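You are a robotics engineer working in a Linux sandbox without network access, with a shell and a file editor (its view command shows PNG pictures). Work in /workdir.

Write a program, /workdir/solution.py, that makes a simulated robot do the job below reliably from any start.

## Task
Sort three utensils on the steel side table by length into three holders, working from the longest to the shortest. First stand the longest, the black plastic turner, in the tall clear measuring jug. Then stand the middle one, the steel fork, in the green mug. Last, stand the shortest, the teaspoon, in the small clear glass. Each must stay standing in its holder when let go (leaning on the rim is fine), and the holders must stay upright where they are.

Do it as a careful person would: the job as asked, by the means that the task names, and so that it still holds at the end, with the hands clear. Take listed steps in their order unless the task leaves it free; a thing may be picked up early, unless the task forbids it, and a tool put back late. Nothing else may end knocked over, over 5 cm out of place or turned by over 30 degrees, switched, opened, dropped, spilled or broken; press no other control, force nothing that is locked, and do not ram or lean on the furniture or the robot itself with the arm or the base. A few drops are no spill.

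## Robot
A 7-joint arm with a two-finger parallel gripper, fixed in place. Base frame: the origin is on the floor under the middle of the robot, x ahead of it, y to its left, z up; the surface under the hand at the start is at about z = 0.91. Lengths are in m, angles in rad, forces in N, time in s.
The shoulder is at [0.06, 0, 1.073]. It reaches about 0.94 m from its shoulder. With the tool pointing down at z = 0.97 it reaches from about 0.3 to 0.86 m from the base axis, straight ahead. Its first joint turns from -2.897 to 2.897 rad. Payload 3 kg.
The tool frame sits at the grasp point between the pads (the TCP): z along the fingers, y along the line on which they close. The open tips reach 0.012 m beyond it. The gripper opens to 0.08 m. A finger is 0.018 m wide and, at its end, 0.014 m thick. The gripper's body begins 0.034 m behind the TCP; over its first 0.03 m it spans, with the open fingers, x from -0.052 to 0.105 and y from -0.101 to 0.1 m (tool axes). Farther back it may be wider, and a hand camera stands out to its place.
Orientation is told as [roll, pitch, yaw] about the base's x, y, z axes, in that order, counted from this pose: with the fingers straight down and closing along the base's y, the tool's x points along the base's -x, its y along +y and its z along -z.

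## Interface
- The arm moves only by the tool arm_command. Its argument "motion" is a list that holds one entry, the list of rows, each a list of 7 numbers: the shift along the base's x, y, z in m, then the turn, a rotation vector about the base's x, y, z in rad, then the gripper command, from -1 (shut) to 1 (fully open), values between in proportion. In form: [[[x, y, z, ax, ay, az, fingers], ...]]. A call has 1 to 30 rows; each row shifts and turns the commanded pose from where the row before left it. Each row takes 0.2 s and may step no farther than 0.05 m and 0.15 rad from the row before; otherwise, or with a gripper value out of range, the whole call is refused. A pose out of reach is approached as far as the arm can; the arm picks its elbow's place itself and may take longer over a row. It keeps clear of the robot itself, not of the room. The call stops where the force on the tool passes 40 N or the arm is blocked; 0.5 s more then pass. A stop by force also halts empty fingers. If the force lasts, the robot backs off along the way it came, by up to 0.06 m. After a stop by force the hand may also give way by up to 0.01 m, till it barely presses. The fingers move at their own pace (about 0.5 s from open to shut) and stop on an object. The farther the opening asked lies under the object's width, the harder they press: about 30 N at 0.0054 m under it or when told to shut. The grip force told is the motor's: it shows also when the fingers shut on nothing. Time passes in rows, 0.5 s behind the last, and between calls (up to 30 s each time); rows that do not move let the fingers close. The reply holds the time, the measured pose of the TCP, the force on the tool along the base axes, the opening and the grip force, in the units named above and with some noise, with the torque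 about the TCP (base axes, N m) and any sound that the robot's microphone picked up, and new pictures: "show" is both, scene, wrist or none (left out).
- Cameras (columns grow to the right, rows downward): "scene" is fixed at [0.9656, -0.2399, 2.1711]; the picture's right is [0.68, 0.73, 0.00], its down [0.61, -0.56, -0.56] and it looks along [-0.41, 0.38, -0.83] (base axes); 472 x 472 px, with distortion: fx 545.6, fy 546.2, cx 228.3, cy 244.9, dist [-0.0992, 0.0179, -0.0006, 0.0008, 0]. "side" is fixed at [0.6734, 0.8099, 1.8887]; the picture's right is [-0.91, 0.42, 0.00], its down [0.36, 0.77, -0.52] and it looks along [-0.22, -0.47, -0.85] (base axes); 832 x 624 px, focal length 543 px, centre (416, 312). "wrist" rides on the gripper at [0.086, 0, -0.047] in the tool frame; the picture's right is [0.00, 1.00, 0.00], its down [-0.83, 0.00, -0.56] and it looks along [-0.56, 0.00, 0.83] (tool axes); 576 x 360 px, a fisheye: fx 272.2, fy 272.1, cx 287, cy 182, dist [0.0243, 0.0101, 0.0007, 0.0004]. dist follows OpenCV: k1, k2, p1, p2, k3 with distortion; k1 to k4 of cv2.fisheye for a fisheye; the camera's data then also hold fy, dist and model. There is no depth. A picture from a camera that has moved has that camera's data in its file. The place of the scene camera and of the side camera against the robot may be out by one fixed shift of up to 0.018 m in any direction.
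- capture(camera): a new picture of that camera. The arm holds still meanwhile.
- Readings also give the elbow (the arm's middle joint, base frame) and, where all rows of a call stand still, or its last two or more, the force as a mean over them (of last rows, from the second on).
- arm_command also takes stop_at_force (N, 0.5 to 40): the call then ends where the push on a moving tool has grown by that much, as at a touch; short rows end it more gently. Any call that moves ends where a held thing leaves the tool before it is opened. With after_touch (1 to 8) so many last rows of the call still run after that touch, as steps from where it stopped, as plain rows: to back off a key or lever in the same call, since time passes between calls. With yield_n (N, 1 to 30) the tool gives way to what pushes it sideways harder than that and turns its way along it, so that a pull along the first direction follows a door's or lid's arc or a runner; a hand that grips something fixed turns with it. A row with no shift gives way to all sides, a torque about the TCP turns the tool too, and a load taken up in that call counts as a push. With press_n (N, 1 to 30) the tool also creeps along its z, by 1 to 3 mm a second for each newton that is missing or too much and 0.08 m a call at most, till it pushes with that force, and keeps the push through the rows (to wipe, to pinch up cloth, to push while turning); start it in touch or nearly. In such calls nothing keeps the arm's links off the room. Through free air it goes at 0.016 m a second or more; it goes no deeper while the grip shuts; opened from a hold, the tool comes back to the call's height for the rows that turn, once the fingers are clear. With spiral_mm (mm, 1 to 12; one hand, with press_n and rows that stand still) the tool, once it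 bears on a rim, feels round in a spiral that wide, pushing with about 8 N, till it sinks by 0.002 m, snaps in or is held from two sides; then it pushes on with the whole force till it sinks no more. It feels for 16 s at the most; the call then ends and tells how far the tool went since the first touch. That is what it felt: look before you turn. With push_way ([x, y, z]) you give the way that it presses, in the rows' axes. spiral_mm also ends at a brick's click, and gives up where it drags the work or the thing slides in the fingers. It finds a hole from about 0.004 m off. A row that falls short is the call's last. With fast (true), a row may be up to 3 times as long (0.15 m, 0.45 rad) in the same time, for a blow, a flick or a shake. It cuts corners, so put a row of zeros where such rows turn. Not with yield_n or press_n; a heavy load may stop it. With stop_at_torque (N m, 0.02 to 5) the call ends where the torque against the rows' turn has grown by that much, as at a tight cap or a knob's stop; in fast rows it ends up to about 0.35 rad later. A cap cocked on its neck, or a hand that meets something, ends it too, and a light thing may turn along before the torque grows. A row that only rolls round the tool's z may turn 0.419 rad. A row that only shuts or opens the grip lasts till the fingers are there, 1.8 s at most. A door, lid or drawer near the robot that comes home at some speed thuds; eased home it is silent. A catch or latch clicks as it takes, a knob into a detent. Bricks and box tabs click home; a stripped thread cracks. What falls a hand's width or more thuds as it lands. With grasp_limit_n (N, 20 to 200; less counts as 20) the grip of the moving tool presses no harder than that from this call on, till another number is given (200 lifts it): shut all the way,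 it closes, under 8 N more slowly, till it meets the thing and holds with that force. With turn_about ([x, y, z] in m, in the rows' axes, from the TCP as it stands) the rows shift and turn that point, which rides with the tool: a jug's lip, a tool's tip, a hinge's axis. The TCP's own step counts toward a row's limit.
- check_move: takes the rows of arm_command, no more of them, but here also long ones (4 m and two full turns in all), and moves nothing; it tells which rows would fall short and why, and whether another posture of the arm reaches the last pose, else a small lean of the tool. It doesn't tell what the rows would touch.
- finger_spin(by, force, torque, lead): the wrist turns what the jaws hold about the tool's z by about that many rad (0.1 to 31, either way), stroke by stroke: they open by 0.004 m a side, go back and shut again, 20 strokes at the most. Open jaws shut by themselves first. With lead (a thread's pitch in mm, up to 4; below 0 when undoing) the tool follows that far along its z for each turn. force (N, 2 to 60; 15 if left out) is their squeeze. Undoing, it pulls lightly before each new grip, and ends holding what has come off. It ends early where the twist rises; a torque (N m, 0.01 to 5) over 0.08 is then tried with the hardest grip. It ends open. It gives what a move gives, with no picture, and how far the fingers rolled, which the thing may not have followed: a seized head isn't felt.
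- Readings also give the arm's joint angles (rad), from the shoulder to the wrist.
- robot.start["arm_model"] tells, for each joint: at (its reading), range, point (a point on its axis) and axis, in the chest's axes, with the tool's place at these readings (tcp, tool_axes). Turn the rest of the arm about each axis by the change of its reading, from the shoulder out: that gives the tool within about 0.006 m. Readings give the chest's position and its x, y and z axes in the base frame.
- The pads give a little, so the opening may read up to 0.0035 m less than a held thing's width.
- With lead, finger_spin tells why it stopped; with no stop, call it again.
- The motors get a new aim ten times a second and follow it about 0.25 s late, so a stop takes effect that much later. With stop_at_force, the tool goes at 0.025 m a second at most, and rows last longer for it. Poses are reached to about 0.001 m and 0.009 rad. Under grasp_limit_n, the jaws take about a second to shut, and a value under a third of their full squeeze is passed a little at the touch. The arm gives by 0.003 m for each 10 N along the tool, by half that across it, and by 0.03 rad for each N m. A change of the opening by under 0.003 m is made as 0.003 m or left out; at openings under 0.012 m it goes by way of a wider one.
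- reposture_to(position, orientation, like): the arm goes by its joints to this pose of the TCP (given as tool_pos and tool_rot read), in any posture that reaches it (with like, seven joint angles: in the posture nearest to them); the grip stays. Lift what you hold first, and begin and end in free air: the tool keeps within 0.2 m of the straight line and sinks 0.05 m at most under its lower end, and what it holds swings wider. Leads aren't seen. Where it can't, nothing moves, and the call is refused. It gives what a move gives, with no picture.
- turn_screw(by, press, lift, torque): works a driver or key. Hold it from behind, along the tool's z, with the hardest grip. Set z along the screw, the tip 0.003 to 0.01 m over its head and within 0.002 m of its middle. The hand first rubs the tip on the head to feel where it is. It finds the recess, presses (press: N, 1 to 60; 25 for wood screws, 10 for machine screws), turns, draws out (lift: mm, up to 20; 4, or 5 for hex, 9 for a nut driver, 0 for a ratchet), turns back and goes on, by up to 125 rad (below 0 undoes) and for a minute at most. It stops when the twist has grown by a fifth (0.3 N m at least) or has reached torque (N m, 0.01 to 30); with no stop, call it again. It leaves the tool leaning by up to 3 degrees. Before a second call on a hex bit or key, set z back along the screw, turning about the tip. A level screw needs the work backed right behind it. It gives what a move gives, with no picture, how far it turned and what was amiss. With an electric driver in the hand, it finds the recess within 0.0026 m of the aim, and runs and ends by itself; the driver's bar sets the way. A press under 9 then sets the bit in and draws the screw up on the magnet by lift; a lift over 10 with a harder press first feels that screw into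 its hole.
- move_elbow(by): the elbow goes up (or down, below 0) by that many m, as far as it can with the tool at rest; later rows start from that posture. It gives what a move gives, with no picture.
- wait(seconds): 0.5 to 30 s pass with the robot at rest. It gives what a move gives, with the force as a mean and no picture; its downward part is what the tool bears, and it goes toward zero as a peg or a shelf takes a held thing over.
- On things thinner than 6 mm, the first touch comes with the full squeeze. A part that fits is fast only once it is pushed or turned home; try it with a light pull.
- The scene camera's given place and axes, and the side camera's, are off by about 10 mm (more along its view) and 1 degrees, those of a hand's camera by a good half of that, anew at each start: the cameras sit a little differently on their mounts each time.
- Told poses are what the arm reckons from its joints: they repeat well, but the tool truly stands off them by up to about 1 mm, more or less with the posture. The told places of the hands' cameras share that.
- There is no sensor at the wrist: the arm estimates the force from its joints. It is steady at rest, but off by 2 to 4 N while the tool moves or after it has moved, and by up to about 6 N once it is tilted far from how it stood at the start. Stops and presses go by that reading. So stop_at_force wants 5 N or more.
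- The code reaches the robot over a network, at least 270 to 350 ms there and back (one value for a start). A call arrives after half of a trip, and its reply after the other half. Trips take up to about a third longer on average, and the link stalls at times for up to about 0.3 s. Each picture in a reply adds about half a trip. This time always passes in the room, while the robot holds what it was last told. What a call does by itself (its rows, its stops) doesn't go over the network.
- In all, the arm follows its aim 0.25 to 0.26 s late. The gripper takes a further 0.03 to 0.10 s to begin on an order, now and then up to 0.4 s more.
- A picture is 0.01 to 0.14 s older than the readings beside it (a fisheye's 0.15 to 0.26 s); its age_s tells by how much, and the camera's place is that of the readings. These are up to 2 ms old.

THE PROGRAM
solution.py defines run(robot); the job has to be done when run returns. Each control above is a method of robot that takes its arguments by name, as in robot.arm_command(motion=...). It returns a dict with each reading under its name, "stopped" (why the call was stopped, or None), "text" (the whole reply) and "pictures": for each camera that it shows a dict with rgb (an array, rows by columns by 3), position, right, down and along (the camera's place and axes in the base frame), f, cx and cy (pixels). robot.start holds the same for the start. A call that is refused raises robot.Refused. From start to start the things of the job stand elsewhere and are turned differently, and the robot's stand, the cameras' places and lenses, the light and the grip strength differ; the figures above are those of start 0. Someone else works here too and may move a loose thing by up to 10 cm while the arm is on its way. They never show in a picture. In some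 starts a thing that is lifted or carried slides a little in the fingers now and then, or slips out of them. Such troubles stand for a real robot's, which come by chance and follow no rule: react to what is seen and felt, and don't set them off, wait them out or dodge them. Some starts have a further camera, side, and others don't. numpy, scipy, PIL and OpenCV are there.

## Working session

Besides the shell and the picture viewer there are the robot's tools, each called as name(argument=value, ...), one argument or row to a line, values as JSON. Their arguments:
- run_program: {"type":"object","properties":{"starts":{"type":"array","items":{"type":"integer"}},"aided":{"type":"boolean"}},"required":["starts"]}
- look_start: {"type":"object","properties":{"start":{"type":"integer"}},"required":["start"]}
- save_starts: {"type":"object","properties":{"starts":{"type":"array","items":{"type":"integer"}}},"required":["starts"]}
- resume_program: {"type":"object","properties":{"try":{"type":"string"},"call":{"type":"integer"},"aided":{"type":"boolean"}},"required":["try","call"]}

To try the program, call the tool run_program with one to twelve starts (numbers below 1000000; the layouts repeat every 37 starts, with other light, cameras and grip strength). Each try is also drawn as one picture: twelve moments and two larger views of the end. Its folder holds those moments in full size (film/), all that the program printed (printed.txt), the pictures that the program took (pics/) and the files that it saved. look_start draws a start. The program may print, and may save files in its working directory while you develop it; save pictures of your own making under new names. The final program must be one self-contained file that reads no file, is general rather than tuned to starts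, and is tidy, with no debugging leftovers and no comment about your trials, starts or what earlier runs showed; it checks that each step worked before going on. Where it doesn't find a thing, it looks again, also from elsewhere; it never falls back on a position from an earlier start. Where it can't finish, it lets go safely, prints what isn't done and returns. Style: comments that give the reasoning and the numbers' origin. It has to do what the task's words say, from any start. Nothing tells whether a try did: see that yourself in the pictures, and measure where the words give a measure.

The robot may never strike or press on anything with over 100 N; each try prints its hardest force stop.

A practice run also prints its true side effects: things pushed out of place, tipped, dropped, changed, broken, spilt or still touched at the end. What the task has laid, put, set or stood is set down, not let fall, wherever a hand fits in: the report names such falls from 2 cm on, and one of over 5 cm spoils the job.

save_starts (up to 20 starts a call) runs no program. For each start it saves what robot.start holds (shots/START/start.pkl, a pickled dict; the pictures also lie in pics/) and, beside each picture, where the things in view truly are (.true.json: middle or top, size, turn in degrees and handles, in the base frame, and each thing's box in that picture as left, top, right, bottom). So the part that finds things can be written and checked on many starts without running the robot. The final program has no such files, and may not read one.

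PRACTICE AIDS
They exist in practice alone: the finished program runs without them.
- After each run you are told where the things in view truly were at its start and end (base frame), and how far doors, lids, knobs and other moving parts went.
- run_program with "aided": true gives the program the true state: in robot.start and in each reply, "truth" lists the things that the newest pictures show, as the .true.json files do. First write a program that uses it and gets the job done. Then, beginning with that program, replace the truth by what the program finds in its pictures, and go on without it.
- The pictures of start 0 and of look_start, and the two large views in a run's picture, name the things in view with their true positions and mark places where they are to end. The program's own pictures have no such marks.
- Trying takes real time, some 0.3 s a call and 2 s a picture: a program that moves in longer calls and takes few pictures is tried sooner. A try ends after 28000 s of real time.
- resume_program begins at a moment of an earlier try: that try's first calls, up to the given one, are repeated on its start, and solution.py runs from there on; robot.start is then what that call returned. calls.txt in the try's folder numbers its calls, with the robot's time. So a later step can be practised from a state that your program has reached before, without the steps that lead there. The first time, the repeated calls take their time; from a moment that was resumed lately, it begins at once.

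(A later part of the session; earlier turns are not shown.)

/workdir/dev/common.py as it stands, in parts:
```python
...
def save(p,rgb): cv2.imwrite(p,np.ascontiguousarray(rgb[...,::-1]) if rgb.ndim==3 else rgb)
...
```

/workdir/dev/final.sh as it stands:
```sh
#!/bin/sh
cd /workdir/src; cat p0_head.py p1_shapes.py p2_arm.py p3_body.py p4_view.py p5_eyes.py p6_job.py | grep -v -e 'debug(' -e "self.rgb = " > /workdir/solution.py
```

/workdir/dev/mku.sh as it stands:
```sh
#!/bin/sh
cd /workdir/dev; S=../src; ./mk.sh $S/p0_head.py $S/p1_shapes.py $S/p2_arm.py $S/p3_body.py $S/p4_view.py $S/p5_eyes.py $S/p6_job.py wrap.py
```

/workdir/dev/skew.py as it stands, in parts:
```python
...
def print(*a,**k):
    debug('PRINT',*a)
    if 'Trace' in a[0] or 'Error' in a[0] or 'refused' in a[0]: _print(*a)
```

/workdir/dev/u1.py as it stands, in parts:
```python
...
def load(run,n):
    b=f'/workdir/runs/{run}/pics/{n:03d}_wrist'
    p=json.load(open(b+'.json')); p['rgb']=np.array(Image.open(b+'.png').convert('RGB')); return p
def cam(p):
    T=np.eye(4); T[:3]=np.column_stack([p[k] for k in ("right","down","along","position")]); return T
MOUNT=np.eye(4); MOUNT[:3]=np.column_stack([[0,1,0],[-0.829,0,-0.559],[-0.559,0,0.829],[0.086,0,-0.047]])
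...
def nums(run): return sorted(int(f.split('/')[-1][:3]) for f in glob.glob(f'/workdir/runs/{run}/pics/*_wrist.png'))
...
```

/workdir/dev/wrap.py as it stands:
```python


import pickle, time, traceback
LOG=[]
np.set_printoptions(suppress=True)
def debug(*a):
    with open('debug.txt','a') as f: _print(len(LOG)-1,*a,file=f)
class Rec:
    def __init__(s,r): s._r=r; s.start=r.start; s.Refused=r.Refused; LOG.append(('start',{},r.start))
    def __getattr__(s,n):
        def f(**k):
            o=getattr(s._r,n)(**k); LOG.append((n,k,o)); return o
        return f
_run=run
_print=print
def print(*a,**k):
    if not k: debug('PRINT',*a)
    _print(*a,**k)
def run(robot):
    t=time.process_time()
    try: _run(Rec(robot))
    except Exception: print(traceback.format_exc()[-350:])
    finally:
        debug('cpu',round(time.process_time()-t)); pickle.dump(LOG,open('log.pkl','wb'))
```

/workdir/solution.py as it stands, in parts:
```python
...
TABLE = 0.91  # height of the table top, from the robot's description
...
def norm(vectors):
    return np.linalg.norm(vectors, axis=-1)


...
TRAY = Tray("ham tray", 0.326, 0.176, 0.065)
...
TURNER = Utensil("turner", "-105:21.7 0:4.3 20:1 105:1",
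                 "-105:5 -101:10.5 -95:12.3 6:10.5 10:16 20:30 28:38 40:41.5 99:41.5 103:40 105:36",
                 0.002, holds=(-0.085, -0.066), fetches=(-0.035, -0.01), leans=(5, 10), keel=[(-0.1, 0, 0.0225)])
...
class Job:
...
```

run_program(
  starts=[238],
  aided=true,
)

```text
start 238: the program ran to its end; ended at 359 s after 190 calls; force stops 0; side effects: none; picture: runs/037_start238/film.png
truly, at the start (base frame, m): black turner middle [0.116, 0.358, 0.932], turned -85.0 degrees; measuring jug middle [0.603, 0.075, 0.982], turned -60.0 degrees; fork middle [0.622, 0.361, 0.921], turned 129.0 degrees; tea mug middle [0.365, 0.301, 0.957], turned 174.0 degrees; teaspoon middle [0.464, 0.396, 0.917], turned -10.0 degrees; small glass middle [0.192, 0.535, 0.95], turned -55.0 degrees
truly, at the end (base frame, m): black turner middle [0.615, 0.076, 1.009], turned -29.0 degrees; measuring jug middle [0.602, 0.075, 0.982], turned -60.0 degrees; fork middle [0.361, 0.285, 0.998], turned 33.0 degrees; tea mug middle [0.365, 0.301, 0.957], turned 174.0 degrees; teaspoon middle [0.181, 0.55, 0.975], turned -48.0 degrees; small glass middle [0.192, 0.535, 0.95], turned -55.0 degrees; white dish middle [0.101, 0.407, 0.921], turned 135.0 degrees; cured ham slice middle [-0.019, 0.567, 0.953], its own corners [[-0.001, 0.608, 0.953], [-0.06, 0.55, 0.951], [-0.038, 0.523, 0.957], [0.024, 0.583, 0.955]], 64% lying open; ham slice middle [0.008, 0.659, 0.958], its own corners [[0.049, 0.637, 0.952], [-0.025, 0.693, 0.95], [-0.028, 0.688, 0.953], [0.057, 0.633, 0.955]], 28% lying open; ham slice middle [0.043, 0.706, 0.956], its own corners [[0.079, 0.69, 0.956], [0.013, 0.737, 0.954], [-0.004, 0.713, 0.958], [0.055, 0.665, 0.953]],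 30% lying open; ham slice middle [0.036, 0.691, 0.95], its own corners [[0.093, 0.687, 0.95], [0.03, 0.748, 0.95], [-0.024, 0.714, 0.95], [0.046, 0.633, 0.95]], 100% lying open; ham slice middle [-0.034, 0.627, 0.95], its own corners [[0.026, 0.61, 0.95], [-0.04, 0.684, 0.95], [-0.091, 0.649, 0.95], [-0.029, 0.568, 0.95]], 100% lying open; drain shelf middle [-0.033, 0.626, 0.931], turned 133.0 degrees; ham slice middle [-0.062, 0.612, 0.961], its own corners [[-0.045, 0.615, 0.976], [-0.069, 0.639, 0.964], [-0.085, 0.594, 0.966], [-0.05, 0.596, 0.969]], 46% lying open; ham slice middle [-0.059, 0.633, 0.959], its own corners [[-0.046, 0.621, 0.981], [-0.067, 0.637, 0.974], [-0.087, 0.621, 0.954], [-0.039, 0.609, 0.957]], 35% lying open; ham pan middle [-0.033, 0.626, 0.943], turned 133.0 degrees
Trouble: the turner is not where it was.
The turner stands in the measuring jug.
The fork stands in the green mug.
The teaspoon stands in the small glass.
```

```bash
cd /workdir; cp dev/final_031.py solution.py; d=$(ls -d runs/*_start238 | tail -1); echo $d; grep -n -i "lay\|laid\|PRINT\|pick" $d/debug.txt | cut -c1-200 | head -40
```

```text
runs/037_start238
41:41 pick turner 17 4.05 [[-0.369, -0.015, -0.929], [-0.085, -0.0, 0.018]]
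45:46 PRINT Trouble: the turner is not where it was.
52:57 pick turner 6 3.7 [[-0.531, -0.012, -0.848], [-0.085, 0.0, 0.018]]
59:67 lay 295 79 1.74
61:77 laid None [-0.1  0.3  1.1]
62:79 pick turner 0 0.6 [[0.574, -0.0, -0.819], [-0.085, 0.0, 0.018]]
80:114 pick fork 4 1.11 [[0.307, -0.0, -0.952], [-0.028, 0.0, 0.015]]
99:146 pick teaspoon 196 3.71 [[-0.21, -0.0, -0.978], [0.01, 0.0, 0.014]]
106:155 lay 960 97 0.61
108:159 laid None [-0.3  0.1  0.6]
109:161 pick teaspoon 0 0.6 [[0.572, -0.0, -0.82], [-0.028, -0.0, 0.016]]
127:190 PRINT The turner stands in the measuring jug.
128:190 PRINT The fork stands in the green mug.
129:190 PRINT The teaspoon stands in the small glass.
```

```bash
cd /workdir/dev; ./mku.sh; cat >> ../solution.py <<'EOF'
_survey=Job.survey
def survey(self):
    _survey(self); self.tray=self.places.pop(TRAY)
Job.survey=survey
_risk=Job.risk
def risk(self,points):
    r=_risk(self,points)
    if points.ndim==2 and not self.bumps and points[:,2].max()<TABLE+.03 and self.in_hand is TURNER and not self.laid:
        r=r+40*norm((points-self.tray[:3,3])[:,:2])
    return r
Job.risk=risk
EOF
python -m py_compile ../solution.py && echo ok
```

```text
ok
```

run_program(
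  starts=[201],
  aided=true,
)

```text
start 201: the program ran to its end; ended at 389 s after 218 calls; force stops 0; side effects: none; picture: runs/038_start201/film.png
truly, at the start (base frame, m): black turner middle [0.116, 0.358, 0.932], turned -85.0 degrees; measuring jug middle [0.603, 0.075, 0.982], turned -60.0 degrees; fork middle [0.622, 0.361, 0.921], turned 129.0 degrees; tea mug middle [0.365, 0.301, 0.957], turned 174.0 degrees; teaspoon middle [0.464, 0.396, 0.917], turned -10.0 degrees; small glass middle [0.192, 0.535, 0.95], turned -55.0 degrees
truly, at the end (base frame, m): black turner middle [0.614, 0.103, 1.009], turned 40.0 degrees; measuring jug middle [0.603, 0.076, 0.982], turned -60.0 degrees; fork middle [0.361, 0.285, 0.998], turned 33.0 degrees; tea mug middle [0.365, 0.301, 0.957], turned 174.0 degrees; teaspoon middle [0.181, 0.55, 0.976], turned -57.0 degrees; small glass middle [0.192, 0.535, 0.95], turned -55.0 degrees; white dish middle [0.101, 0.407, 0.921], turned 135.0 degrees; cured ham slice middle [-0.018, 0.567, 0.953], its own corners [[0.0, 0.607, 0.953], [-0.059, 0.55, 0.951], [-0.038, 0.524, 0.955], [0.023, 0.584, 0.953]], 59% lying open; ham slice middle [0.008, 0.659, 0.958], its own corners [[0.049, 0.637, 0.952], [-0.025, 0.693, 0.95], [-0.028, 0.688, 0.953], [0.057, 0.632, 0.955]], 28% lying open; ham slice middle [0.043, 0.706, 0.956], its own corners [[0.079, 0.69, 0.956], [0.013, 0.737, 0.954], [-0.004, 0.713, 0.958], [0.055, 0.665, 0.953]], 30% lying open; ham slice middle [0.036, 0.691, 0.95], its own corners [[0.093, 0.687, 0.95], [0.03, 0.748, 0.95], [-0.024, 0.714, 0.95], [0.046, 0.633, 0.95]], 100% lying open; ham slice middle [-0.034, 0.627, 0.95], its own corners [[0.026, 0.61, 0.95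], [-0.04, 0.684, 0.95], [-0.091, 0.649, 0.95], [-0.029, 0.568, 0.95]], 100% lying open; drain shelf middle [-0.033, 0.626, 0.931], turned 133.0 degrees; ham slice middle [-0.062, 0.612, 0.96], its own corners [[-0.045, 0.614, 0.975], [-0.069, 0.637, 0.964], [-0.084, 0.593, 0.965], [-0.05, 0.597, 0.968]], 44% lying open; ham slice middle [-0.059, 0.633, 0.959], its own corners [[-0.046, 0.618, 0.98], [-0.067, 0.636, 0.972], [-0.087, 0.621, 0.954], [-0.04, 0.61, 0.957]], 34% lying open; ham pan middle [-0.033, 0.626, 0.943], turned 133.0 degrees
Trouble: the turner met something over the table.
Trouble: the teaspoon is not where it was.
The turner stands in the measuring jug.
The fork stands in the green mug.
The teaspoon stands in the small glass.
```

```bash
cd /workdir; cp dev/final_031.py solution.py; d=$(ls -d runs/*_start201 | tail -1); echo $d; grep -n -i "lay\|laid\|PRINT\|pick" $d/debug.txt | cut -c1-200 | head -40
```

```text
runs/038_start201
41:40 pick turner 17 4.01 [[-0.365, -0.014, -0.931], [-0.085, 0.0, 0.018]]
45:47 pick turner 6 5.3 [[-0.536, -0.012, -0.844], [-0.085, 0.0, 0.018]]
48:54 pick turner 19 3.74 [[-0.365, -0.014, -0.931], [-0.085, 0.0, 0.018]]
55:64 lay 299 87 3.65
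57:72 laid stopped in row 3: the force on the tool changed by as much as was asked; the commanded pose now lies on the row's line, as far along as the tool got [ 0.6  1.5 38.8]
58:72 PRINT Trouble: the turner met something over the table.
65:94 lay 226 56 1.88
67:102 laid None [-0.2 -0.3  0.2]
68:104 pick turner 0 0.54 [[0.574, -0.0, -0.819], [-0.085, 0.0, 0.018]]
86:140 pick fork 4 1.43 [[0.307, -0.0, -0.952], [-0.028, -0.0, 0.015]]
104:176 pick teaspoon 196 3.71 [[-0.21, -0.0, -0.978], [0.01, 0.0, 0.014]]
107:180 PRINT Trouble: the teaspoon is not where it was.
114:189 pick teaspoon 0 1.76 [[0.572, -0.0, -0.82], [-0.028, 0.0, 0.016]]
132:218 PRINT The turner stands in the measuring jug.
133:218 PRINT The fork stands in the green mug.
134:218 PRINT The teaspoon stands in the small glass.
```

```bash
cd /workdir; dev/final.sh; python -m py_compile solution.py && echo compiled; awk 'length>120' solution.py | wc -l; grep -c "debug" solution.py; python -m pyflakes solution.py 2>&1 | head; diff dev/final_031.py solution.py; cp solution.py dev/final_039.py
```

```text
compiled
0
0
python3.13: No module named pyflakes
905c905
< def candidates(shape, views, corners, count, slack=0):
---
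> def candidates(shape, views, corners, count, top=None, slack=0):
911a912,913
>     if top:
>         scores[:, top.inland(grid) < 0] = -np.inf  # the room beyond the table is full of likely outlines
1027a1030
>         self.find_top(views)
1035a1039,1046
>     def find_all(self, shapes, views):
>         """Searches the whole top for these things; tells whether each has a place now."""
>         for shape in shapes:
>             place, share = self.search(shape, views, self.top.corners)
>             if share > 2 * CHANCE:
>                 self.places[shape] = place
>         return all(shape in self.places for shape in shapes)
> 
1065c1076
<                   for spot in candidates(shape, views, corners, count)]
---
>                   for spot in candidates(shape, views, corners, count, self.top)]
1235a1247,1255
> def shove_cost(shape, lying, along, skew, obstacles):
>     """Skewed jaws swing the utensil into their line as they shut, and it shoves what is in its way."""
>     pivots = apply(lying, shape.point(along))[:, None]
>     arms = apply(lying, shape.edges[::3]) - pivots
>     gap = np.min([gaps(pivots + apply(about("z", share * skew * DEG), arms), obstacles) for share in (0.3, 0.6, 1)], 0)
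>     shove = (norm(arms) * (gap < 0.004)).max(1) * np.abs(skew) * DEG
>     return np.where(shove > 0.03, np.inf, 150 * shove)  # a last resort, and well under the 50 mm allowed
> 
> 
1293a1314
>         self.bumps = []                       # blocks where something was felt that the map lacks
1299,1301c1320,1322
<         return [(x, y, radius + 0.1 * (shape in self.lost and shape not in PAIRS), *rest)
<                 for shape, place in self.places.items() if shape not in (but, self.in_hand)
<                 for x, y, radius, *rest in shape.blocks(place)]
---
>         return self.bumps + [(x, y, radius + 0.1 * (shape in self.lost and shape not in PAIRS), *rest)
>                              for shape, place in self.places.items() if shape not in (but, self.in_hand)
>                              for x, y, radius, *rest in shape.blocks(place)]
1382c1403
<         views, bulky = [self.eyes.first], (MUG, DISH, JUG, GLASS, ROLL, TRAY, PAD)
---
>         views, scenery = [self.eyes.first], (ROLL, TRAY, PAD)
1386,1391c1407,1408
<             for shape in bulky:
<                 if shape not in self.places:
<                     place, share = self.eyes.search(shape, views, self.eyes.reach)
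<                     if share > 2 * CHANCE:
<                         self.places[shape] = place
<             if len(self.places) == len(bulky):
---
>             missing = [shape for shape in (MUG, DISH, JUG, GLASS, *scenery) if shape not in self.places]
>             if self.eyes.find_all(missing, views):
1400a1418
>         self.eyes.find_all(scenery, views)  # it gets no close look later, so all views are used for it
1488c1506
<         def detour(along, tilt, *_):
---
>         def detour(along, tilt, _roll, skew, *_):
1490c1508,1509
<             return 3 + 0.005 * np.abs(tilt) + 10 * np.abs(along - shape.holds[0])
---
>             return (3 + 0.005 * np.abs(tilt) + 10 * np.abs(along - shape.holds[0])
>                     + shove_cost(shape, lying, along, skew, self.obstacles(shape)))
1558,1563c1577,1591
<         for tool in reversed(way_down):
<             self.body.go(tool, stop_at_force=15)  # enough to swing it between the pads
<         self.body.feel(down)
<         if not self.body.gripping():
<             raise Trouble(f"the {shape.name} slipped out of the fingers")
<         if self.dangling or self.on_edge():
---
>         try:
>             for tool in reversed(way_down):
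>                 self.body.go(tool, stop_at_force=15)  # enough to swing it between the pads
>             self.body.feel(down)
>             if not self.body.gripping():
>                 raise Trouble(f"the {shape.name} slipped out of the fingers")
>             # Flat, it touches down within a few mm of the plan; askew, up to half its head's width sooner.
>             askew = self.dangling or self.on_edge()
>             if self.body.tool[2, 3] > down[2, 3] + 0.01 + askew * shape.half.max():
>                 raise Trouble(f"the {shape.name} met something over the table")
>         except Trouble:
>             if self.body.stopped and self.body.gripping():
>                 self.bumps += shape.blocks(self.body.tool @ self.held)
>             raise
>         if askew:
```

run_program(
  starts=[248,249,250,251,252,253,254,255,256,257,258,275],
)

```text
start 248: the program ran to its end; ended at 396 s after 225 calls; force stops 0; side effects: none; picture: runs/039_start248/film.png
truly, at the start (base frame, m): black turner middle [0.186, 0.358, 0.932], turned -85.0 degrees; measuring jug middle [0.567, 0.131, 0.982], turned 15.0 degrees; fork middle [0.725, 0.402, 0.921], turned -23.0 degrees; tea mug middle [0.466, 0.347, 0.957], turned 45.0 degrees; teaspoon middle [0.26, 0.61, 0.917], turned -139.0 degrees; small glass middle [0.567, 0.495, 0.95], turned -90.0 degrees
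truly, at the end (base frame, m): black turner middle [0.559, 0.15, 1.009], turned 74.0 degrees; measuring jug middle [0.567, 0.131, 0.982], turned 14.0 degrees; fork middle [0.427, 0.334, 0.998], turned 2.0 degrees; tea mug middle [0.466, 0.347, 0.957], turned 45.0 degrees; teaspoon middle [0.554, 0.507, 0.975], turned -43.0 degrees; small glass middle [0.567, 0.495, 0.95], turned -90.0 degrees; kitchen roll middle [0.88, 0.251, 1.025], turned 135.0 degrees; greasing pad middle [0.368, 0.792, 0.942], turned 135.0 degrees
Trouble: the utensil slipped out of the fingers.
Trouble: the utensil slipped out of the fingers.
Trouble: the utensil slipped out of the fingers.
The turner stands in the measuring jug.
The fork stands in the green mug.
The teaspoon stands in the small glass.

start 249: the program ran to its end; ended at 337 s after 186 calls; force stops 0; side effects: none; picture: runs/039_start249/film.png
truly, at the start (base frame, m): black turner middle [0.151, 0.394, 0.932], turned -85.0 degrees; measuring jug middle [0.631, 0.041, 0.982], turned -132.0 degrees; fork middle [0.728, 0.488, 0.921], turned 56.0 degrees; tea mug middle [0.485, 0.165, 0.957], turned 178.0 degrees; teaspoon middle [0.573, 0.693, 0.917], turned 39.0 degrees; small glass middle [0.554, 0.563, 0.95], turned -64.0 degrees; white dish middle [0.136, 0.443, 0.921], turned 135.0 degrees
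truly, at the end (base frame, m): black turner middle [0.656, 0.033, 1.009], turned -52.0 degrees; measuring jug middle [0.631, 0.041, 0.982], turned -132.0 degrees; fork middle [0.515, 0.189, 0.998], turned -119.0 degrees; tea mug middle [0.485, 0.166, 0.957], turned 178.0 degrees; teaspoon middle [0.554, 0.581, 0.975], turned -89.0 degrees; small glass middle [0.554, 0.563, 0.95], turned -64.0 degrees; greasing pad middle [0.332, 0.827, 0.942], turned 135.0 degrees
The turner stands in the measuring jug.
The fork stands in the green mug.
The teaspoon stands in the small glass.

start 250: the program ran to its end; ended at 466 s after 262 calls; force stops 0; side effects: none; picture: runs/039_start250/film.png
truly, at the start (base frame, m): black turner middle [0.222, 0.394, 0.932], turned -85.0 degrees; measuring jug middle [0.598, 0.03, 0.982], turned 159.0 degrees; fork middle [0.73, 0.326, 0.921], turned 156.0 degrees; tea mug middle [0.602, 0.45, 0.957], turned -16.0 degrees; teaspoon middle [0.404, 0.614, 0.917], turned -12.0 degrees; small glass middle [0.428, 0.415, 0.95], turned 87.0 degrees
truly, at the end (base frame, m): black turner middle [0.62, 0.002, 1.009], turned -71.0 degrees; measuring jug middle [0.599, 0.029, 0.982], turned 159.0 degrees; fork middle [0.571, 0.478, 0.998], turned -60.0 degrees; tea mug middle [0.602, 0.45, 0.957], turned -16.0 degrees; teaspoon middle [0.428, 0.433, 0.975], turned -87.0 degrees; small glass middle [0.428, 0.415, 0.95], turned 87.0 degrees; white dish middle [0.207, 0.443, 0.921], turned 135.0 degrees
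Trouble: the utensil slipped out of the fingers.
Trouble: the utensil slipped out of the fingers.
Trouble: the teaspoon is not where it was.
Trouble: the utensil slipped out of the fingers.
Trouble: the utensil slipped out of the fingers.
The turner stands in the measuring jug.
The fork stands in the green mug.
The teaspoon stands in the small glass.

start 251: the program ran to its end; ended at 296 s after 162 calls; force stops 0; side effects: none; picture: runs/039_start251/film.png
truly, at the start (base frame, m): black turner middle [0.222, 0.323, 0.932], turned -85.0 degrees; measuring jug middle [0.705, 0.079, 0.982], turned 109.0 degrees; fork middle [0.699, 0.361, 0.921], turned -176.0 degrees; tea mug middle [0.415, 0.143, 0.957], turned -73.0 degrees; teaspoon middle [0.581, 0.584, 0.917], turned 77.0 degrees; small glass middle [0.319, 0.528, 0.95], turned 102.0 degrees
truly, at the end (base frame, m): black turner middle [0.732, 0.056, 1.009], turned -20.0 degrees; measuring jug middle [0.705, 0.079, 0.982], turned 110.0 degrees; fork middle [0.383, 0.16, 0.998], turned -4.0 degrees; tea mug middle [0.415, 0.143, 0.957], turned -73.0 degrees; teaspoon middle [0.301, 0.528, 0.975], turned 0.0 degrees; small glass middle [0.319, 0.528, 0.95], turned 102.0 degrees; ham slice middle [0.149, 0.67, 0.956], its own corners [[0.185, 0.655, 0.956], [0.119, 0.702, 0.954], [0.102, 0.678, 0.958], [0.161, 0.63, 0.953]], 30% lying open; ham slice middle [0.142, 0.655, 0.95], its own corners [[0.199, 0.651, 0.95], [0.136, 0.713, 0.95], [0.082, 0.678, 0.95], [0.152, 0.597, 0.95]], 100% lying open; ham slice middle [0.114, 0.623, 0.958], its own corners [[0.155, 0.601, 0.952], [0.082, 0.658, 0.95], [0.078, 0.653, 0.953], [0.163, 0.597, 0.955]], 28% lying open; greasing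 pad middle [0.403, 0.757, 0.942], turned 135.0 degrees; cured ham slice middle [0.087, 0.532, 0.953], its own corners [[0.105, 0.572, 0.953], [0.046, 0.515, 0.951], [0.068, 0.488, 0.957], [0.13, 0.548, 0.955]], 64% lying open; white dish middle [0.207, 0.372, 0.921], turned 135.0 degrees; ham slice middle [0.072, 0.592, 0.95], its own corners [[0.132, 0.574, 0.95], [0.066, 0.649, 0.95], [0.015, 0.613, 0.95], [0.077, 0.533, 0.95]], 100% lying open; drain shelf middle [0.073, 0.591, 0.931], turned 133.0 degrees; ham slice middle [0.044, 0.577, 0.961], its own corners [[0.061, 0.58, 0.976], [0.037, 0.603, 0.964], [0.021, 0.558, 0.966], [0.056, 0.561, 0.969]], 46% lying open; ham pan middle [0.073, 0.591, 0.943], turned 133.0 degrees
The turner stands in the measuring jug.
The fork stands in the green mug.
The teaspoon stands in the small glass.

start 252: the program ran to its end; ended at 358 s after 197 calls; force stops 0; side effects: none; picture: runs/039_start252/film.png
truly, at the start (base frame, m): black turner middle [0.222, 0.394, 0.932], turned -85.0 degrees; measuring jug middle [0.612, -0.059, 0.982], turned 110.0 degrees; fork middle [0.759, 0.342, 0.921], turned 114.0 degrees; tea mug middle [0.717, 0.146, 0.957], turned -170.0 degrees; teaspoon middle [0.734, 0.526, 0.917], turned 115.0 degrees; small glass middle [0.497, 0.487, 0.95], turned -122.0 degrees; cured ham slice middle [0.087, 0.603, 0.953], its own corners [[0.105, 0.643, 0.953], [0.046, 0.586, 0.951], [0.068, 0.559, 0.957], [0.13, 0.618, 0.955]], 64% lying open; cured ham slice middle [0.008, 0.566, 0.958], its own corners [[0.033, 0.569, 0.951], [0.0, 0.589, 0.951], [-0.007, 0.571, 0.973], [0.017, 0.558, 0.972]], 38% lying open; ham slice middle [0.044, 0.648, 0.961], its own corners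 [[0.061, 0.65, 0.976], [0.037, 0.674, 0.964], [0.021, 0.629, 0.966], [0.056, 0.632, 0.969]], 46% lying open; cured ham slice middle [0.004, 0.593, 0.96], its own corners [[0.036, 0.581, 0.966], [-0.009, 0.617, 0.968], [-0.028, 0.581, 0.958], [-0.001, 0.572, 0.975]], 54% lying open; ham slice middle [0.114, 0.694, 0.958], its own corners [[0.155, 0.672, 0.952], [0.082, 0.729, 0.95], [0.078, 0.724, 0.953], [0.163, 0.668, 0.955]], 28% lying open; cured ham slice middle [0.022, 0.626, 0.956], its own corners [[0.058, 0.612, 0.954], [0.02, 0.648, 0.966], [-0.011, 0.628, 0.953], [0.021, 0.618, 0.968]], 37% lying open; ham slice middle [0.072, 0.662, 0.95], its own corners [[0.132, 0.645, 0.95], [0.066, 0.72, 0.95], [0.015, 0.684, 0.95], [0.077, 0.604, 0.95]], 100% lying open; ham slice middle [0.047, 0.669, 0.959], its own corners [[0.06, 0.656, 0.981], [0.039, 0.673, 0.974], [0.019, 0.657, 0.954], [0.067, 0.645, 0.957]], 35% lying open; white dish middle [0.207, 0.443, 0.921], turned 135.0 degrees; drain shelf middle [0.073, 0.661, 0.931], turned 133.0 degrees
truly, at the end (base frame, m): black turner middle [0.638, -0.087, 1.009], turned -35.0 degrees; measuring jug middle [0.613, -0.06, 0.982], turned 110.0 degrees; fork middle [0.727, 0.175, 0.998], turned -76.0 degrees; tea mug middle [0.717, 0.146, 0.957], turned -170.0 degrees; teaspoon middle [0.48, 0.494, 0.975], turned -23.0 degrees; small glass middle [0.497, 0.487, 0.95], turned -122.0 degrees; white dish middle [0.207, 0.443, 0.921], turned 135.0 degrees
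Trouble: the fingers shut beside the teaspoon.
The turner stands in the measuring jug.
The fork stands in the green mug.
The teaspoon stands in the small glass.

start 253: the program ran to its end; ended at 261 s after 137 calls; force stops 0; side effects: none; picture: runs/039_start253/film.png
truly, at the start (base frame, m): black turner middle [0.222, 0.394, 0.932], turned -85.0 degrees; measuring jug middle [0.469, 0.207, 0.982], turned 176.0 degrees; fork middle [0.742, 0.477, 0.921], turned -34.0 degrees; tea mug middle [0.723, 0.302, 0.957], turned 139.0 degrees; teaspoon middle [0.588, 0.492, 0.917], turned -25.0 degrees; small glass middle [0.484, 0.695, 0.95], turned -28.0 degrees; white dish middle [0.207, 0.443, 0.921], turned 135.0 degrees
truly, at the end (base frame, m): black turner middle [0.498, 0.226, 1.009], turned 53.0 degrees; measuring jug middle [0.469, 0.208, 0.982], turned 176.0 degrees; fork middle [0.728, 0.316, 0.998], turned -75.0 degrees; tea mug middle [0.723, 0.302, 0.957], turned 139.0 degrees; teaspoon middle [0.48, 0.713, 0.975], turned -77.0 degrees; small glass middle [0.484, 0.695, 0.95], turned -28.0 degrees; greasing pad middle [0.403, 0.827, 0.942], turned 135.0 degrees; ham slice middle [0.149, 0.741, 0.956], its own corners [[0.185, 0.726, 0.956], [0.119, 0.773, 0.954], [0.102, 0.749, 0.958], [0.161, 0.701, 0.953]], 30% lying open; ham slice middle [0.142, 0.726, 0.95], its own corners [[0.199, 0.722, 0.95], [0.136, 0.783, 0.95], [0.082, 0.749, 0.95], [0.152, 0.668, 0.95]], 100% lying open; ham slice middle [0.114, 0.694, 0.958], its own corners [[0.155, 0.672, 0.952], [0.082, 0.729, 0.95], [0.078, 0.724, 0.953], [0.163, 0.668, 0.955]], 28% lying open
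truly, parts that move: pail handle turns from 0 (shut) to 190 (open) degrees: -0 at the start, -0 to -0 on the way, -0 at the end
The turner stands in the measuring jug.
The fork stands in the green mug.
The teaspoon stands in the small glass.

start 254: the program ran to its end; ended at 437 s after 237 calls; force stops 0; side effects: none; picture: runs/039_start254/film.png
truly, at the start (base frame, m): black turner middle [0.222, 0.323, 0.932], turned -85.0 degrees; measuring jug middle [0.79, -0.011, 0.982], turned 51.0 degrees; fork middle [0.843, 0.231, 0.921], turned 41.0 degrees; tea mug middle [0.565, 0.331, 0.957], turned 167.0 degrees; teaspoon middle [0.436, 0.637, 0.917], turned -160.0 degrees; small glass middle [0.451, 0.429, 0.95], turned 166.0 degrees
truly, at the end (base frame, m): black turner middle [0.803, -0.048, 1.014], turned -46.0 degrees; measuring jug middle [0.791, -0.012, 0.982], turned 51.0 degrees; fork middle [0.583, 0.353, 0.998], turned -93.0 degrees; tea mug middle [0.565, 0.331, 0.957], turned 167.0 degrees; teaspoon middle [0.426, 0.539, 0.976], turned -30.0 degrees; small glass middle [0.441, 0.528, 0.95], turned 168.0 degrees; greasing pad middle [0.403, 0.757, 0.942], turned 135.0 degrees; white dish middle [0.207, 0.372, 0.921], turned 135.0 degrees; ham slice middle [0.149, 0.67, 0.956], its own corners [[0.185, 0.655, 0.956], [0.119, 0.702, 0.954], [0.102, 0.678, 0.958], [0.161, 0.63, 0.953]], 30% lying open; ham slice middle [0.142, 0.655, 0.95], its own corners [[0.199, 0.651, 0.95], [0.136, 0.713, 0.95], [0.082, 0.678, 0.95], [0.152, 0.597, 0.95]], 100% lying open; ham slice middle [0.114, 0.623, 0.958], its own corners [[0.155, 0.601, 0.952], [0.082, 0.658, 0.95], [0.078, 0.653, 0.953], [0.163, 0.597, 0.955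]], 28% lying open; cured ham slice middle [0.087, 0.532, 0.953], its own corners [[0.105, 0.572, 0.953], [0.046, 0.515, 0.951], [0.068, 0.488, 0.957], [0.13, 0.548, 0.955]], 64% lying open
truly, parts that move: pail handle turns from 0 (shut) to 190 (open) degrees: -0 at the start, -0 to -0 on the way, -0 at the end
Trouble: the arm fell short of its goal.
Trouble: the small glass is not where it was.
The turner stands in the measuring jug.
The fork stands in the green mug.
The teaspoon stands in the small glass.

start 255: the program ran to its end; ended at 306 s after 166 calls; force stops 0; side effects: none; picture: runs/039_start255/film.png
truly, at the start (base frame, m): black turner middle [0.151, 0.323, 0.932], turned -85.0 degrees; measuring jug middle [0.791, 0.031, 0.982], turned 101.0 degrees; fork middle [0.745, 0.323, 0.921], turned 63.0 degrees; tea mug middle [0.491, -0.038, 0.957], turned 38.0 degrees; teaspoon middle [0.599, 0.349, 0.917], turned -78.0 degrees; small glass middle [0.624, 0.499, 0.95], turned -33.0 degrees
truly, at the end (base frame, m): black turner middle [0.822, 0.0, 1.015], turned -30.0 degrees; measuring jug middle [0.791, 0.031, 0.982], turned 101.0 degrees; fork middle [0.491, -0.072, 0.998], turned 125.0 degrees; tea mug middle [0.491, -0.038, 0.957], turned 38.0 degrees; teaspoon middle [0.622, 0.516, 0.975], turned -79.0 degrees; small glass middle [0.624, 0.499, 0.95], turned -33.0 degrees
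The turner stands in the measuring jug.
The fork stands in the green mug.
The teaspoon stands in the small glass.

start 256: the program ran to its end; ended at 264 s after 147 calls; force stops 0; side effects: measuring jug was pushed out of place; turner is still touched; picture: runs/039_start256/film.png
truly, at the start (base frame, m): black turner middle [0.222, 0.323, 0.932], turned -85.0 degrees; measuring jug middle [0.524, -0.01, 0.982], turned 144.0 degrees; fork middle [0.745, 0.408, 0.921], turned 109.0 degrees; tea mug middle [0.459, 0.267, 0.957], turned 177.0 degrees; teaspoon middle [0.494, 0.443, 0.917], turned 86.0 degrees; small glass middle [0.315, 0.477, 0.95], turned -48.0 degrees
truly, at the end (base frame, m): black turner middle [0.559, 0.019, 1.128], turned -73.0 degrees; measuring jug middle [0.586, 0.143, 0.982], turned -102.0 degrees; fork middle [0.745, 0.408, 0.921], turned 109.0 degrees; tea mug middle [0.459, 0.267, 0.957], turned 177.0 degrees; teaspoon middle [0.494, 0.443, 0.917], turned 86.0 degrees; small glass middle [0.315, 0.477, 0.95], turned -48.0 degrees
Trouble: the turner is not where it was.
Trouble: the utensil slipped out of the fingers.
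Trouble: the measuring jug is not where it was.
Trouble: the utensil has rolled in the fingers.
Trouble: there is no free spot for the turner.
Trouble: there is no free spot for the turner.
Trouble: there is no free spot for the turner.
Trouble: there is no free spot for the turner.
Trouble: there is no free spot for the turner.
Trouble: there is no free spot for the turner.
Trouble: there is no free spot for the turner.
Trouble: there is no free spot for the turner.
Trouble: there is no free spot for the turner.
Trouble: there is no free spot for the turner.
Trouble: there is no free spot for the turner.
Trouble: there is no free spot for the turner.
Not done: the turner was not seen standing in the measuring jug.
Not done: the fork was not seen standing in the green mug.
Not done: the teaspoon was not seen standing in the small glass.

start 257: the program ran to its end; ended at 332 s after 175 calls; force stops 0; side effects: none; picture: runs/039_start257/film.png
truly, at the start (base frame, m): black turner middle [0.186, 0.429, 0.932], turned -85.0 degrees; measuring jug middle [0.686, 0.132, 0.982], turned -49.0 degrees; fork middle [0.672, 0.441, 0.921], turned -85.0 degrees; tea mug middle [0.493, 0.079, 0.957], turned -152.0 degrees; teaspoon middle [0.37, 0.531, 0.917], turned 174.0 degrees; small glass middle [0.45, 0.689, 0.95], turned -84.0 degrees; cured ham slice middle [-0.027, 0.601, 0.958], its own corners [[-0.002, 0.604, 0.951], [-0.035, 0.624, 0.951], [-0.042, 0.607, 0.973], [-0.018, 0.593, 0.972]], 38% lying open; cured ham slice middle [-0.032, 0.628, 0.96], its own corners [[0.0, 0.616, 0.966], [-0.044, 0.652, 0.968], [-0.064, 0.617, 0.958], [-0.037, 0.608, 0.975]], 54% lying open; cured ham slice middle [0.052, 0.638, 0.953], its own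 corners [[0.07, 0.678, 0.953], [0.01, 0.621, 0.951], [0.033, 0.594, 0.957], [0.095, 0.654, 0.955]], 64% lying open; cured ham slice middle [-0.033, 0.631, 0.95], its own corners [[0.027, 0.62, 0.95], [-0.053, 0.693, 0.95], [-0.089, 0.634, 0.95], [-0.024, 0.573, 0.95]], 100% lying open; cured ham slice middle [-0.064, 0.635, 0.957], its own corners [[-0.042, 0.648, 0.955], [-0.063, 0.653, 0.972], [-0.076, 0.61, 0.964], [-0.054, 0.619, 0.951]], 31% lying open; cured ham slice middle [-0.013, 0.661, 0.956], its own corners [[0.023, 0.647, 0.954], [-0.015, 0.683, 0.966], [-0.046, 0.663, 0.953], [-0.015, 0.653, 0.968]], 37% lying open; ham slice middle [0.009, 0.683, 0.961], its own corners [[0.026, 0.686, 0.976], [0.002, 0.709, 0.964], [-0.014, 0.664, 0.966], [0.021, 0.667, 0.969]], 46% lying open
truly, at the end (base frame, m): black turner middle [0.7, 0.167, 1.015], turned 45.0 degrees; measuring jug middle [0.686, 0.132, 0.982], turned -49.0 degrees; fork middle [0.502, 0.114, 0.997], turned -74.0 degrees; tea mug middle [0.493, 0.08, 0.957], turned -153.0 degrees; teaspoon middle [0.468, 0.696, 0.975], turned -154.0 degrees; small glass middle [0.451, 0.69, 0.95], turned -84.0 degrees; greasing pad middle [0.368, 0.863, 0.942], turned 135.0 degrees; white dish middle [0.172, 0.478, 0.921], turned 135.0 degrees; ham slice middle [0.114, 0.776, 0.956], its own corners [[0.149, 0.761, 0.956], [0.084, 0.808, 0.954], [0.067, 0.784, 0.958], [0.126, 0.736, 0.953]], 30% lying open
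truly, parts that move: pail handle turns from 0 (shut) to 190 (open) degrees: -0 at the start, -0 to -0 on the way, -0 at the end
Trouble: the fork is not where it was.
The turner stands in the measuring jug.
The fork stands in the green mug.
The teaspoon stands in the small glass.

start 258: the program ran to its end; ended at 309 s after 167 calls; force stops 0; side effects: none; picture: runs/039_start258/film.png
truly, at the start (base frame, m): black turner middle [0.151, 0.394, 0.932], turned -85.0 degrees; measuring jug middle [0.584, -0.068, 0.982], turned -160.0 degrees; fork middle [0.652, 0.393, 0.921], turned 15.0 degrees; tea mug middle [0.411, 0.234, 0.957], turned -39.0 degrees; teaspoon middle [0.58, 0.546, 0.917], turned 83.0 degrees; small glass middle [0.381, 0.603, 0.95], turned 88.0 degrees
truly, at the end (base frame, m): black turner middle [0.614, -0.091, 1.014], turned -61.0 degrees; measuring jug middle [0.584, -0.068, 0.982], turned -160.0 degrees; fork middle [0.379, 0.226, 0.998], turned 47.0 degrees; tea mug middle [0.41, 0.234, 0.957], turned -39.0 degrees; teaspoon middle [0.399, 0.607, 0.975], turned -169.0 degrees; small glass middle [0.381, 0.603, 0.95], turned 88.0 degrees; greasing pad middle [0.332, 0.827, 0.942], turned 135.0 degrees; white dish middle [0.136, 0.443, 0.921], turned 135.0 degrees; ham slice middle [0.078, 0.741, 0.956], its own corners [[0.114, 0.726, 0.956], [0.048, 0.773, 0.954], [0.032, 0.749, 0.958], [0.09, 0.701, 0.953]], 30% lying open; ham slice middle [0.071, 0.726, 0.95], its own corners [[0.129, 0.722, 0.95], [0.065, 0.783, 0.95], [0.012, 0.749, 0.95], [0.081, 0.668, 0.95]], 100% lying open; ham slice middle [0.043, 0.694, 0.958], its own corners [[0.084, 0.672, 0.952], [0.011, 0.729, 0.95], [0.008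, 0.724, 0.953], [0.093, 0.668, 0.955]], 28% lying open; cured ham slice middle [0.016, 0.603, 0.953], its own corners [[0.035, 0.643, 0.953], [-0.025, 0.586, 0.951], [-0.002, 0.559, 0.957], [0.059, 0.618, 0.955]], 64% lying open
The turner stands in the measuring jug.
The fork stands in the green mug.
The teaspoon stands in the small glass.

start 275: the program ran to its end; ended at 379 s after 211 calls; force stops 0; side effects: none; picture: runs/039_start275/film.png
truly, at the start (base frame, m): black turner middle [0.116, 0.358, 0.932], turned -85.0 degrees; measuring jug middle [0.603, 0.075, 0.982], turned -60.0 degrees; fork middle [0.622, 0.361, 0.921], turned 129.0 degrees; tea mug middle [0.365, 0.301, 0.957], turned 174.0 degrees; teaspoon middle [0.464, 0.396, 0.917], turned -10.0 degrees; small glass middle [0.192, 0.535, 0.95], turned -55.0 degrees
truly, at the end (base frame, m): black turner middle [0.623, 0.072, 1.014], turned -30.0 degrees; measuring jug middle [0.602, 0.075, 0.982], turned -60.0 degrees; fork middle [0.36, 0.287, 0.998], turned 30.0 degrees; tea mug middle [0.365, 0.301, 0.957], turned 174.0 degrees; teaspoon middle [0.18, 0.549, 0.975], turned -48.0 degrees; small glass middle [0.191, 0.535, 0.95], turned -55.0 degrees; white dish middle [0.101, 0.407, 0.921], turned 135.0 degrees; cured ham slice middle [-0.019, 0.567, 0.953], its own corners [[-0.001, 0.608, 0.953], [-0.06, 0.55, 0.951], [-0.038, 0.523, 0.957], [0.024, 0.583, 0.955]], 64% lying open; ham slice middle [0.008, 0.659, 0.958], its own corners [[0.049, 0.637, 0.952], [-0.025, 0.693, 0.95], [-0.028, 0.688, 0.953], [0.057, 0.633, 0.955]], 28% lying open; ham slice middle [0.043, 0.706, 0.956], its own corners [[0.079, 0.69, 0.956], [0.013, 0.737, 0.954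], [-0.004, 0.713, 0.958], [0.055, 0.665, 0.953]], 30% lying open; ham slice middle [0.036, 0.691, 0.95], its own corners [[0.093, 0.687, 0.95], [0.03, 0.748, 0.95], [-0.024, 0.714, 0.95], [0.046, 0.633, 0.95]], 100% lying open; ham slice middle [-0.034, 0.627, 0.95], its own corners [[0.026, 0.61, 0.95], [-0.04, 0.684, 0.95], [-0.091, 0.649, 0.95], [-0.029, 0.568, 0.95]], 100% lying open; drain shelf middle [-0.033, 0.626, 0.931], turned 133.0 degrees; ham slice middle [-0.062, 0.612, 0.961], its own corners [[-0.045, 0.615, 0.976], [-0.069, 0.639, 0.964], [-0.085, 0.594, 0.966], [-0.05, 0.596, 0.969]], 46% lying open; ham slice middle [-0.059, 0.633, 0.959], its own corners [[-0.046, 0.621, 0.981], [-0.067, 0.637, 0.974], [-0.087, 0.621, 0.954], [-0.039, 0.609, 0.957]], 35% lying open; ham pan middle [-0.033, 0.626, 0.943], turned 133.0 degrees
Trouble: the utensil slipped out of the fingers.
Trouble: the utensil slipped out of the fingers.
The turner stands in the measuring jug.
The fork stands in the green mug.
The teaspoon stands in the small glass.
```

View /workdir/runs/039_start256/film.png

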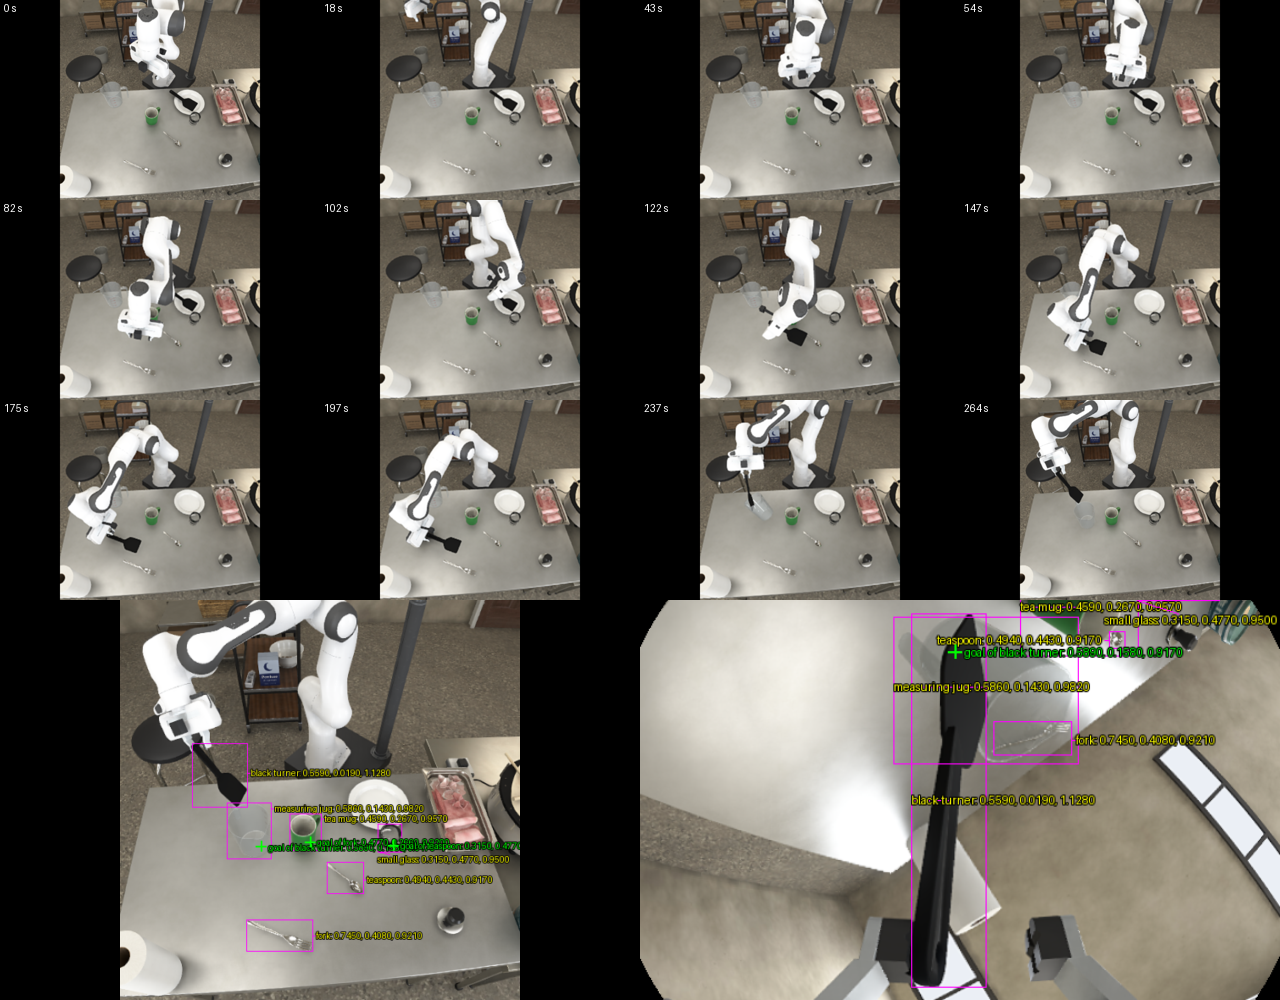

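```bash
cd /workdir/dev; cat ../runs/039_start256/calls.txt | awk '{printf "%s:%s:%s  ", $1,$2,substr($4,1,3)} END{print ""}' | fold -w 200 | tail -9; cat > u3.py <<'EOF'
from u1 import *
run=sys.argv[1]; N=nums(run); print(N); N=N[int(sys.argv[2]):][:12]
ims=[]
for n in N:
    p=load(run,n); im=p['rgb'].copy(); cv2.putText(im,str(n),(40,30),0,.8,(255,255,0),2); ims.append(cv2.resize(im,(480,300),interpolation=cv2.INTER_AREA))
    T=cam(p)@np.linalg.inv(MOUNT); print(n,T[:3,3],T[:3,2],T[:3,0])
while len(ims)%3: ims.append(0*ims[0])
Image.fromarray(np.vstack([np.hstack(ims[k:k+3]) for k in range(0,len(ims),3)])).save('a.png')
EOF
python u3.py 039_start256 -9
```

```text
 33:69.2:cap  34:76.2:rep  35:78.2:rep  36:80.2:rep  37:81.8:rep  38:82.2:cap  39:89.2:rep  40:90.2:rep  41:90.6:cap  42:96.5:arm  43:98.3:rep  44:99.9:rep  45:100.3:cap  46:102.4:arm  47:102.8:cap  4
8:106.2:arm  49:107.7:arm  50:109.6:arm  51:113.3:rep  52:114.5:rep  53:115.7:rep  54:117.0:rep  55:118.3:rep  56:119.6:rep  57:120.9:rep  58:122.2:rep  59:123.5:rep  60:124.7:rep  61:127.2:arm  62:13
1.3:arm  63:132.7:arm  64:134.6:arm  65:137.1:arm  66:139.2:rep  67:141.1:rep  68:143.0:rep  69:144.6:rep  70:145.0:cap  71:147.1:arm  72:147.4:cap  73:149.2:arm  74:150.7:arm  75:152.7:rep  76:154.0:
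rep  77:154.4:cap  78:156.7:rep  79:157.1:cap  80:159.2:rep  81:159.5:cap  82:162.3:arm  83:164.3:rep  84:165.6:rep  85:166.0:cap  86:168.0:arm  87:168.3:cap  88:171.7:arm  89:173.1:arm  90:175.2:arm 
 91:176.7:arm  92:178.3:arm  93:180.4:rep  94:180.8:cap  95:183.1:rep  96:183.5:cap  97:185.6:rep  98:186.0:cap  99:188.8:arm  100:190.9:rep  101:191.3:cap  102:193.3:arm  103:193.6:cap  104:197.0:arm
  105:198.5:arm  106:200.2:arm  107:202.3:rep  108:203.8:rep  109:205.3:rep  110:206.8:rep  111:207.2:cap  112:209.4:rep  113:210.6:rep  114:211.9:rep  115:213.3:rep  116:214.5:rep  117:215.7:rep  118
:216.9:rep  119:218.1:rep  120:219.2:rep  121:219.6:cap  122:222.5:rep  123:224.5:rep  124:226.5:rep  125:228.5:rep  126:229.0:cap  127:236.5:arm  128:236.9:cap  129:239.0:arm  130:240.5:arm  131:242.
9:rep  132:244.0:arm  133:245.1:arm  134:246.2:arm  135:247.4:arm  136:248.6:arm  137:249.7:arm  138:250.9:arm  139:252.0:arm  140:253.1:arm  141:254.3:arm  142:255.4:arm  143:256.6:arm  144:257.7:arm
  145:261.5:arm  146:263.0:arm  147:264.1:arm  
[0, 3, 7, 11, 14, 18, 26, 32, 39, 42, 49, 53, 58, 61, 89, 92, 97, 100, 102, 107, 109, 117, 119, 122, 125, 127, 136, 147, 153, 156]
117 [0.659 0.246 1.157] [-0.033  0.003 -1.   ] [-0.987  0.16   0.033]
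119 [0.666 0.264 1.156] [-0.027  0.017 -1.   ] [-0.773  0.634  0.031]
122 [0.667 0.256 1.136] [ 0.01  -0.013 -1.   ] [-0.764  0.646 -0.017]
125 [0.729 0.151 1.01 ] [-0.21   0.529 -0.822] [-0.295  0.767  0.569]
127 [0.729 0.152 0.954] [-0.201  0.529 -0.824] [-0.303  0.767  0.566]
136 [0.557 0.061 1.123] [ 0.357 -0.343 -0.869] [-0.322  0.828 -0.459]
147 [ 0.543 -0.035  1.268] [ 0.356 -0.614 -0.704] [-0.351  0.611 -0.71 ]
153 [ 0.539 -0.015  1.256] [ 0.528  0.526 -0.667] [-0.461 -0.483 -0.745]
156 [ 0.539 -0.015  1.175] [ 0.528  0.525 -0.668] [-0.461 -0.483 -0.744]
```

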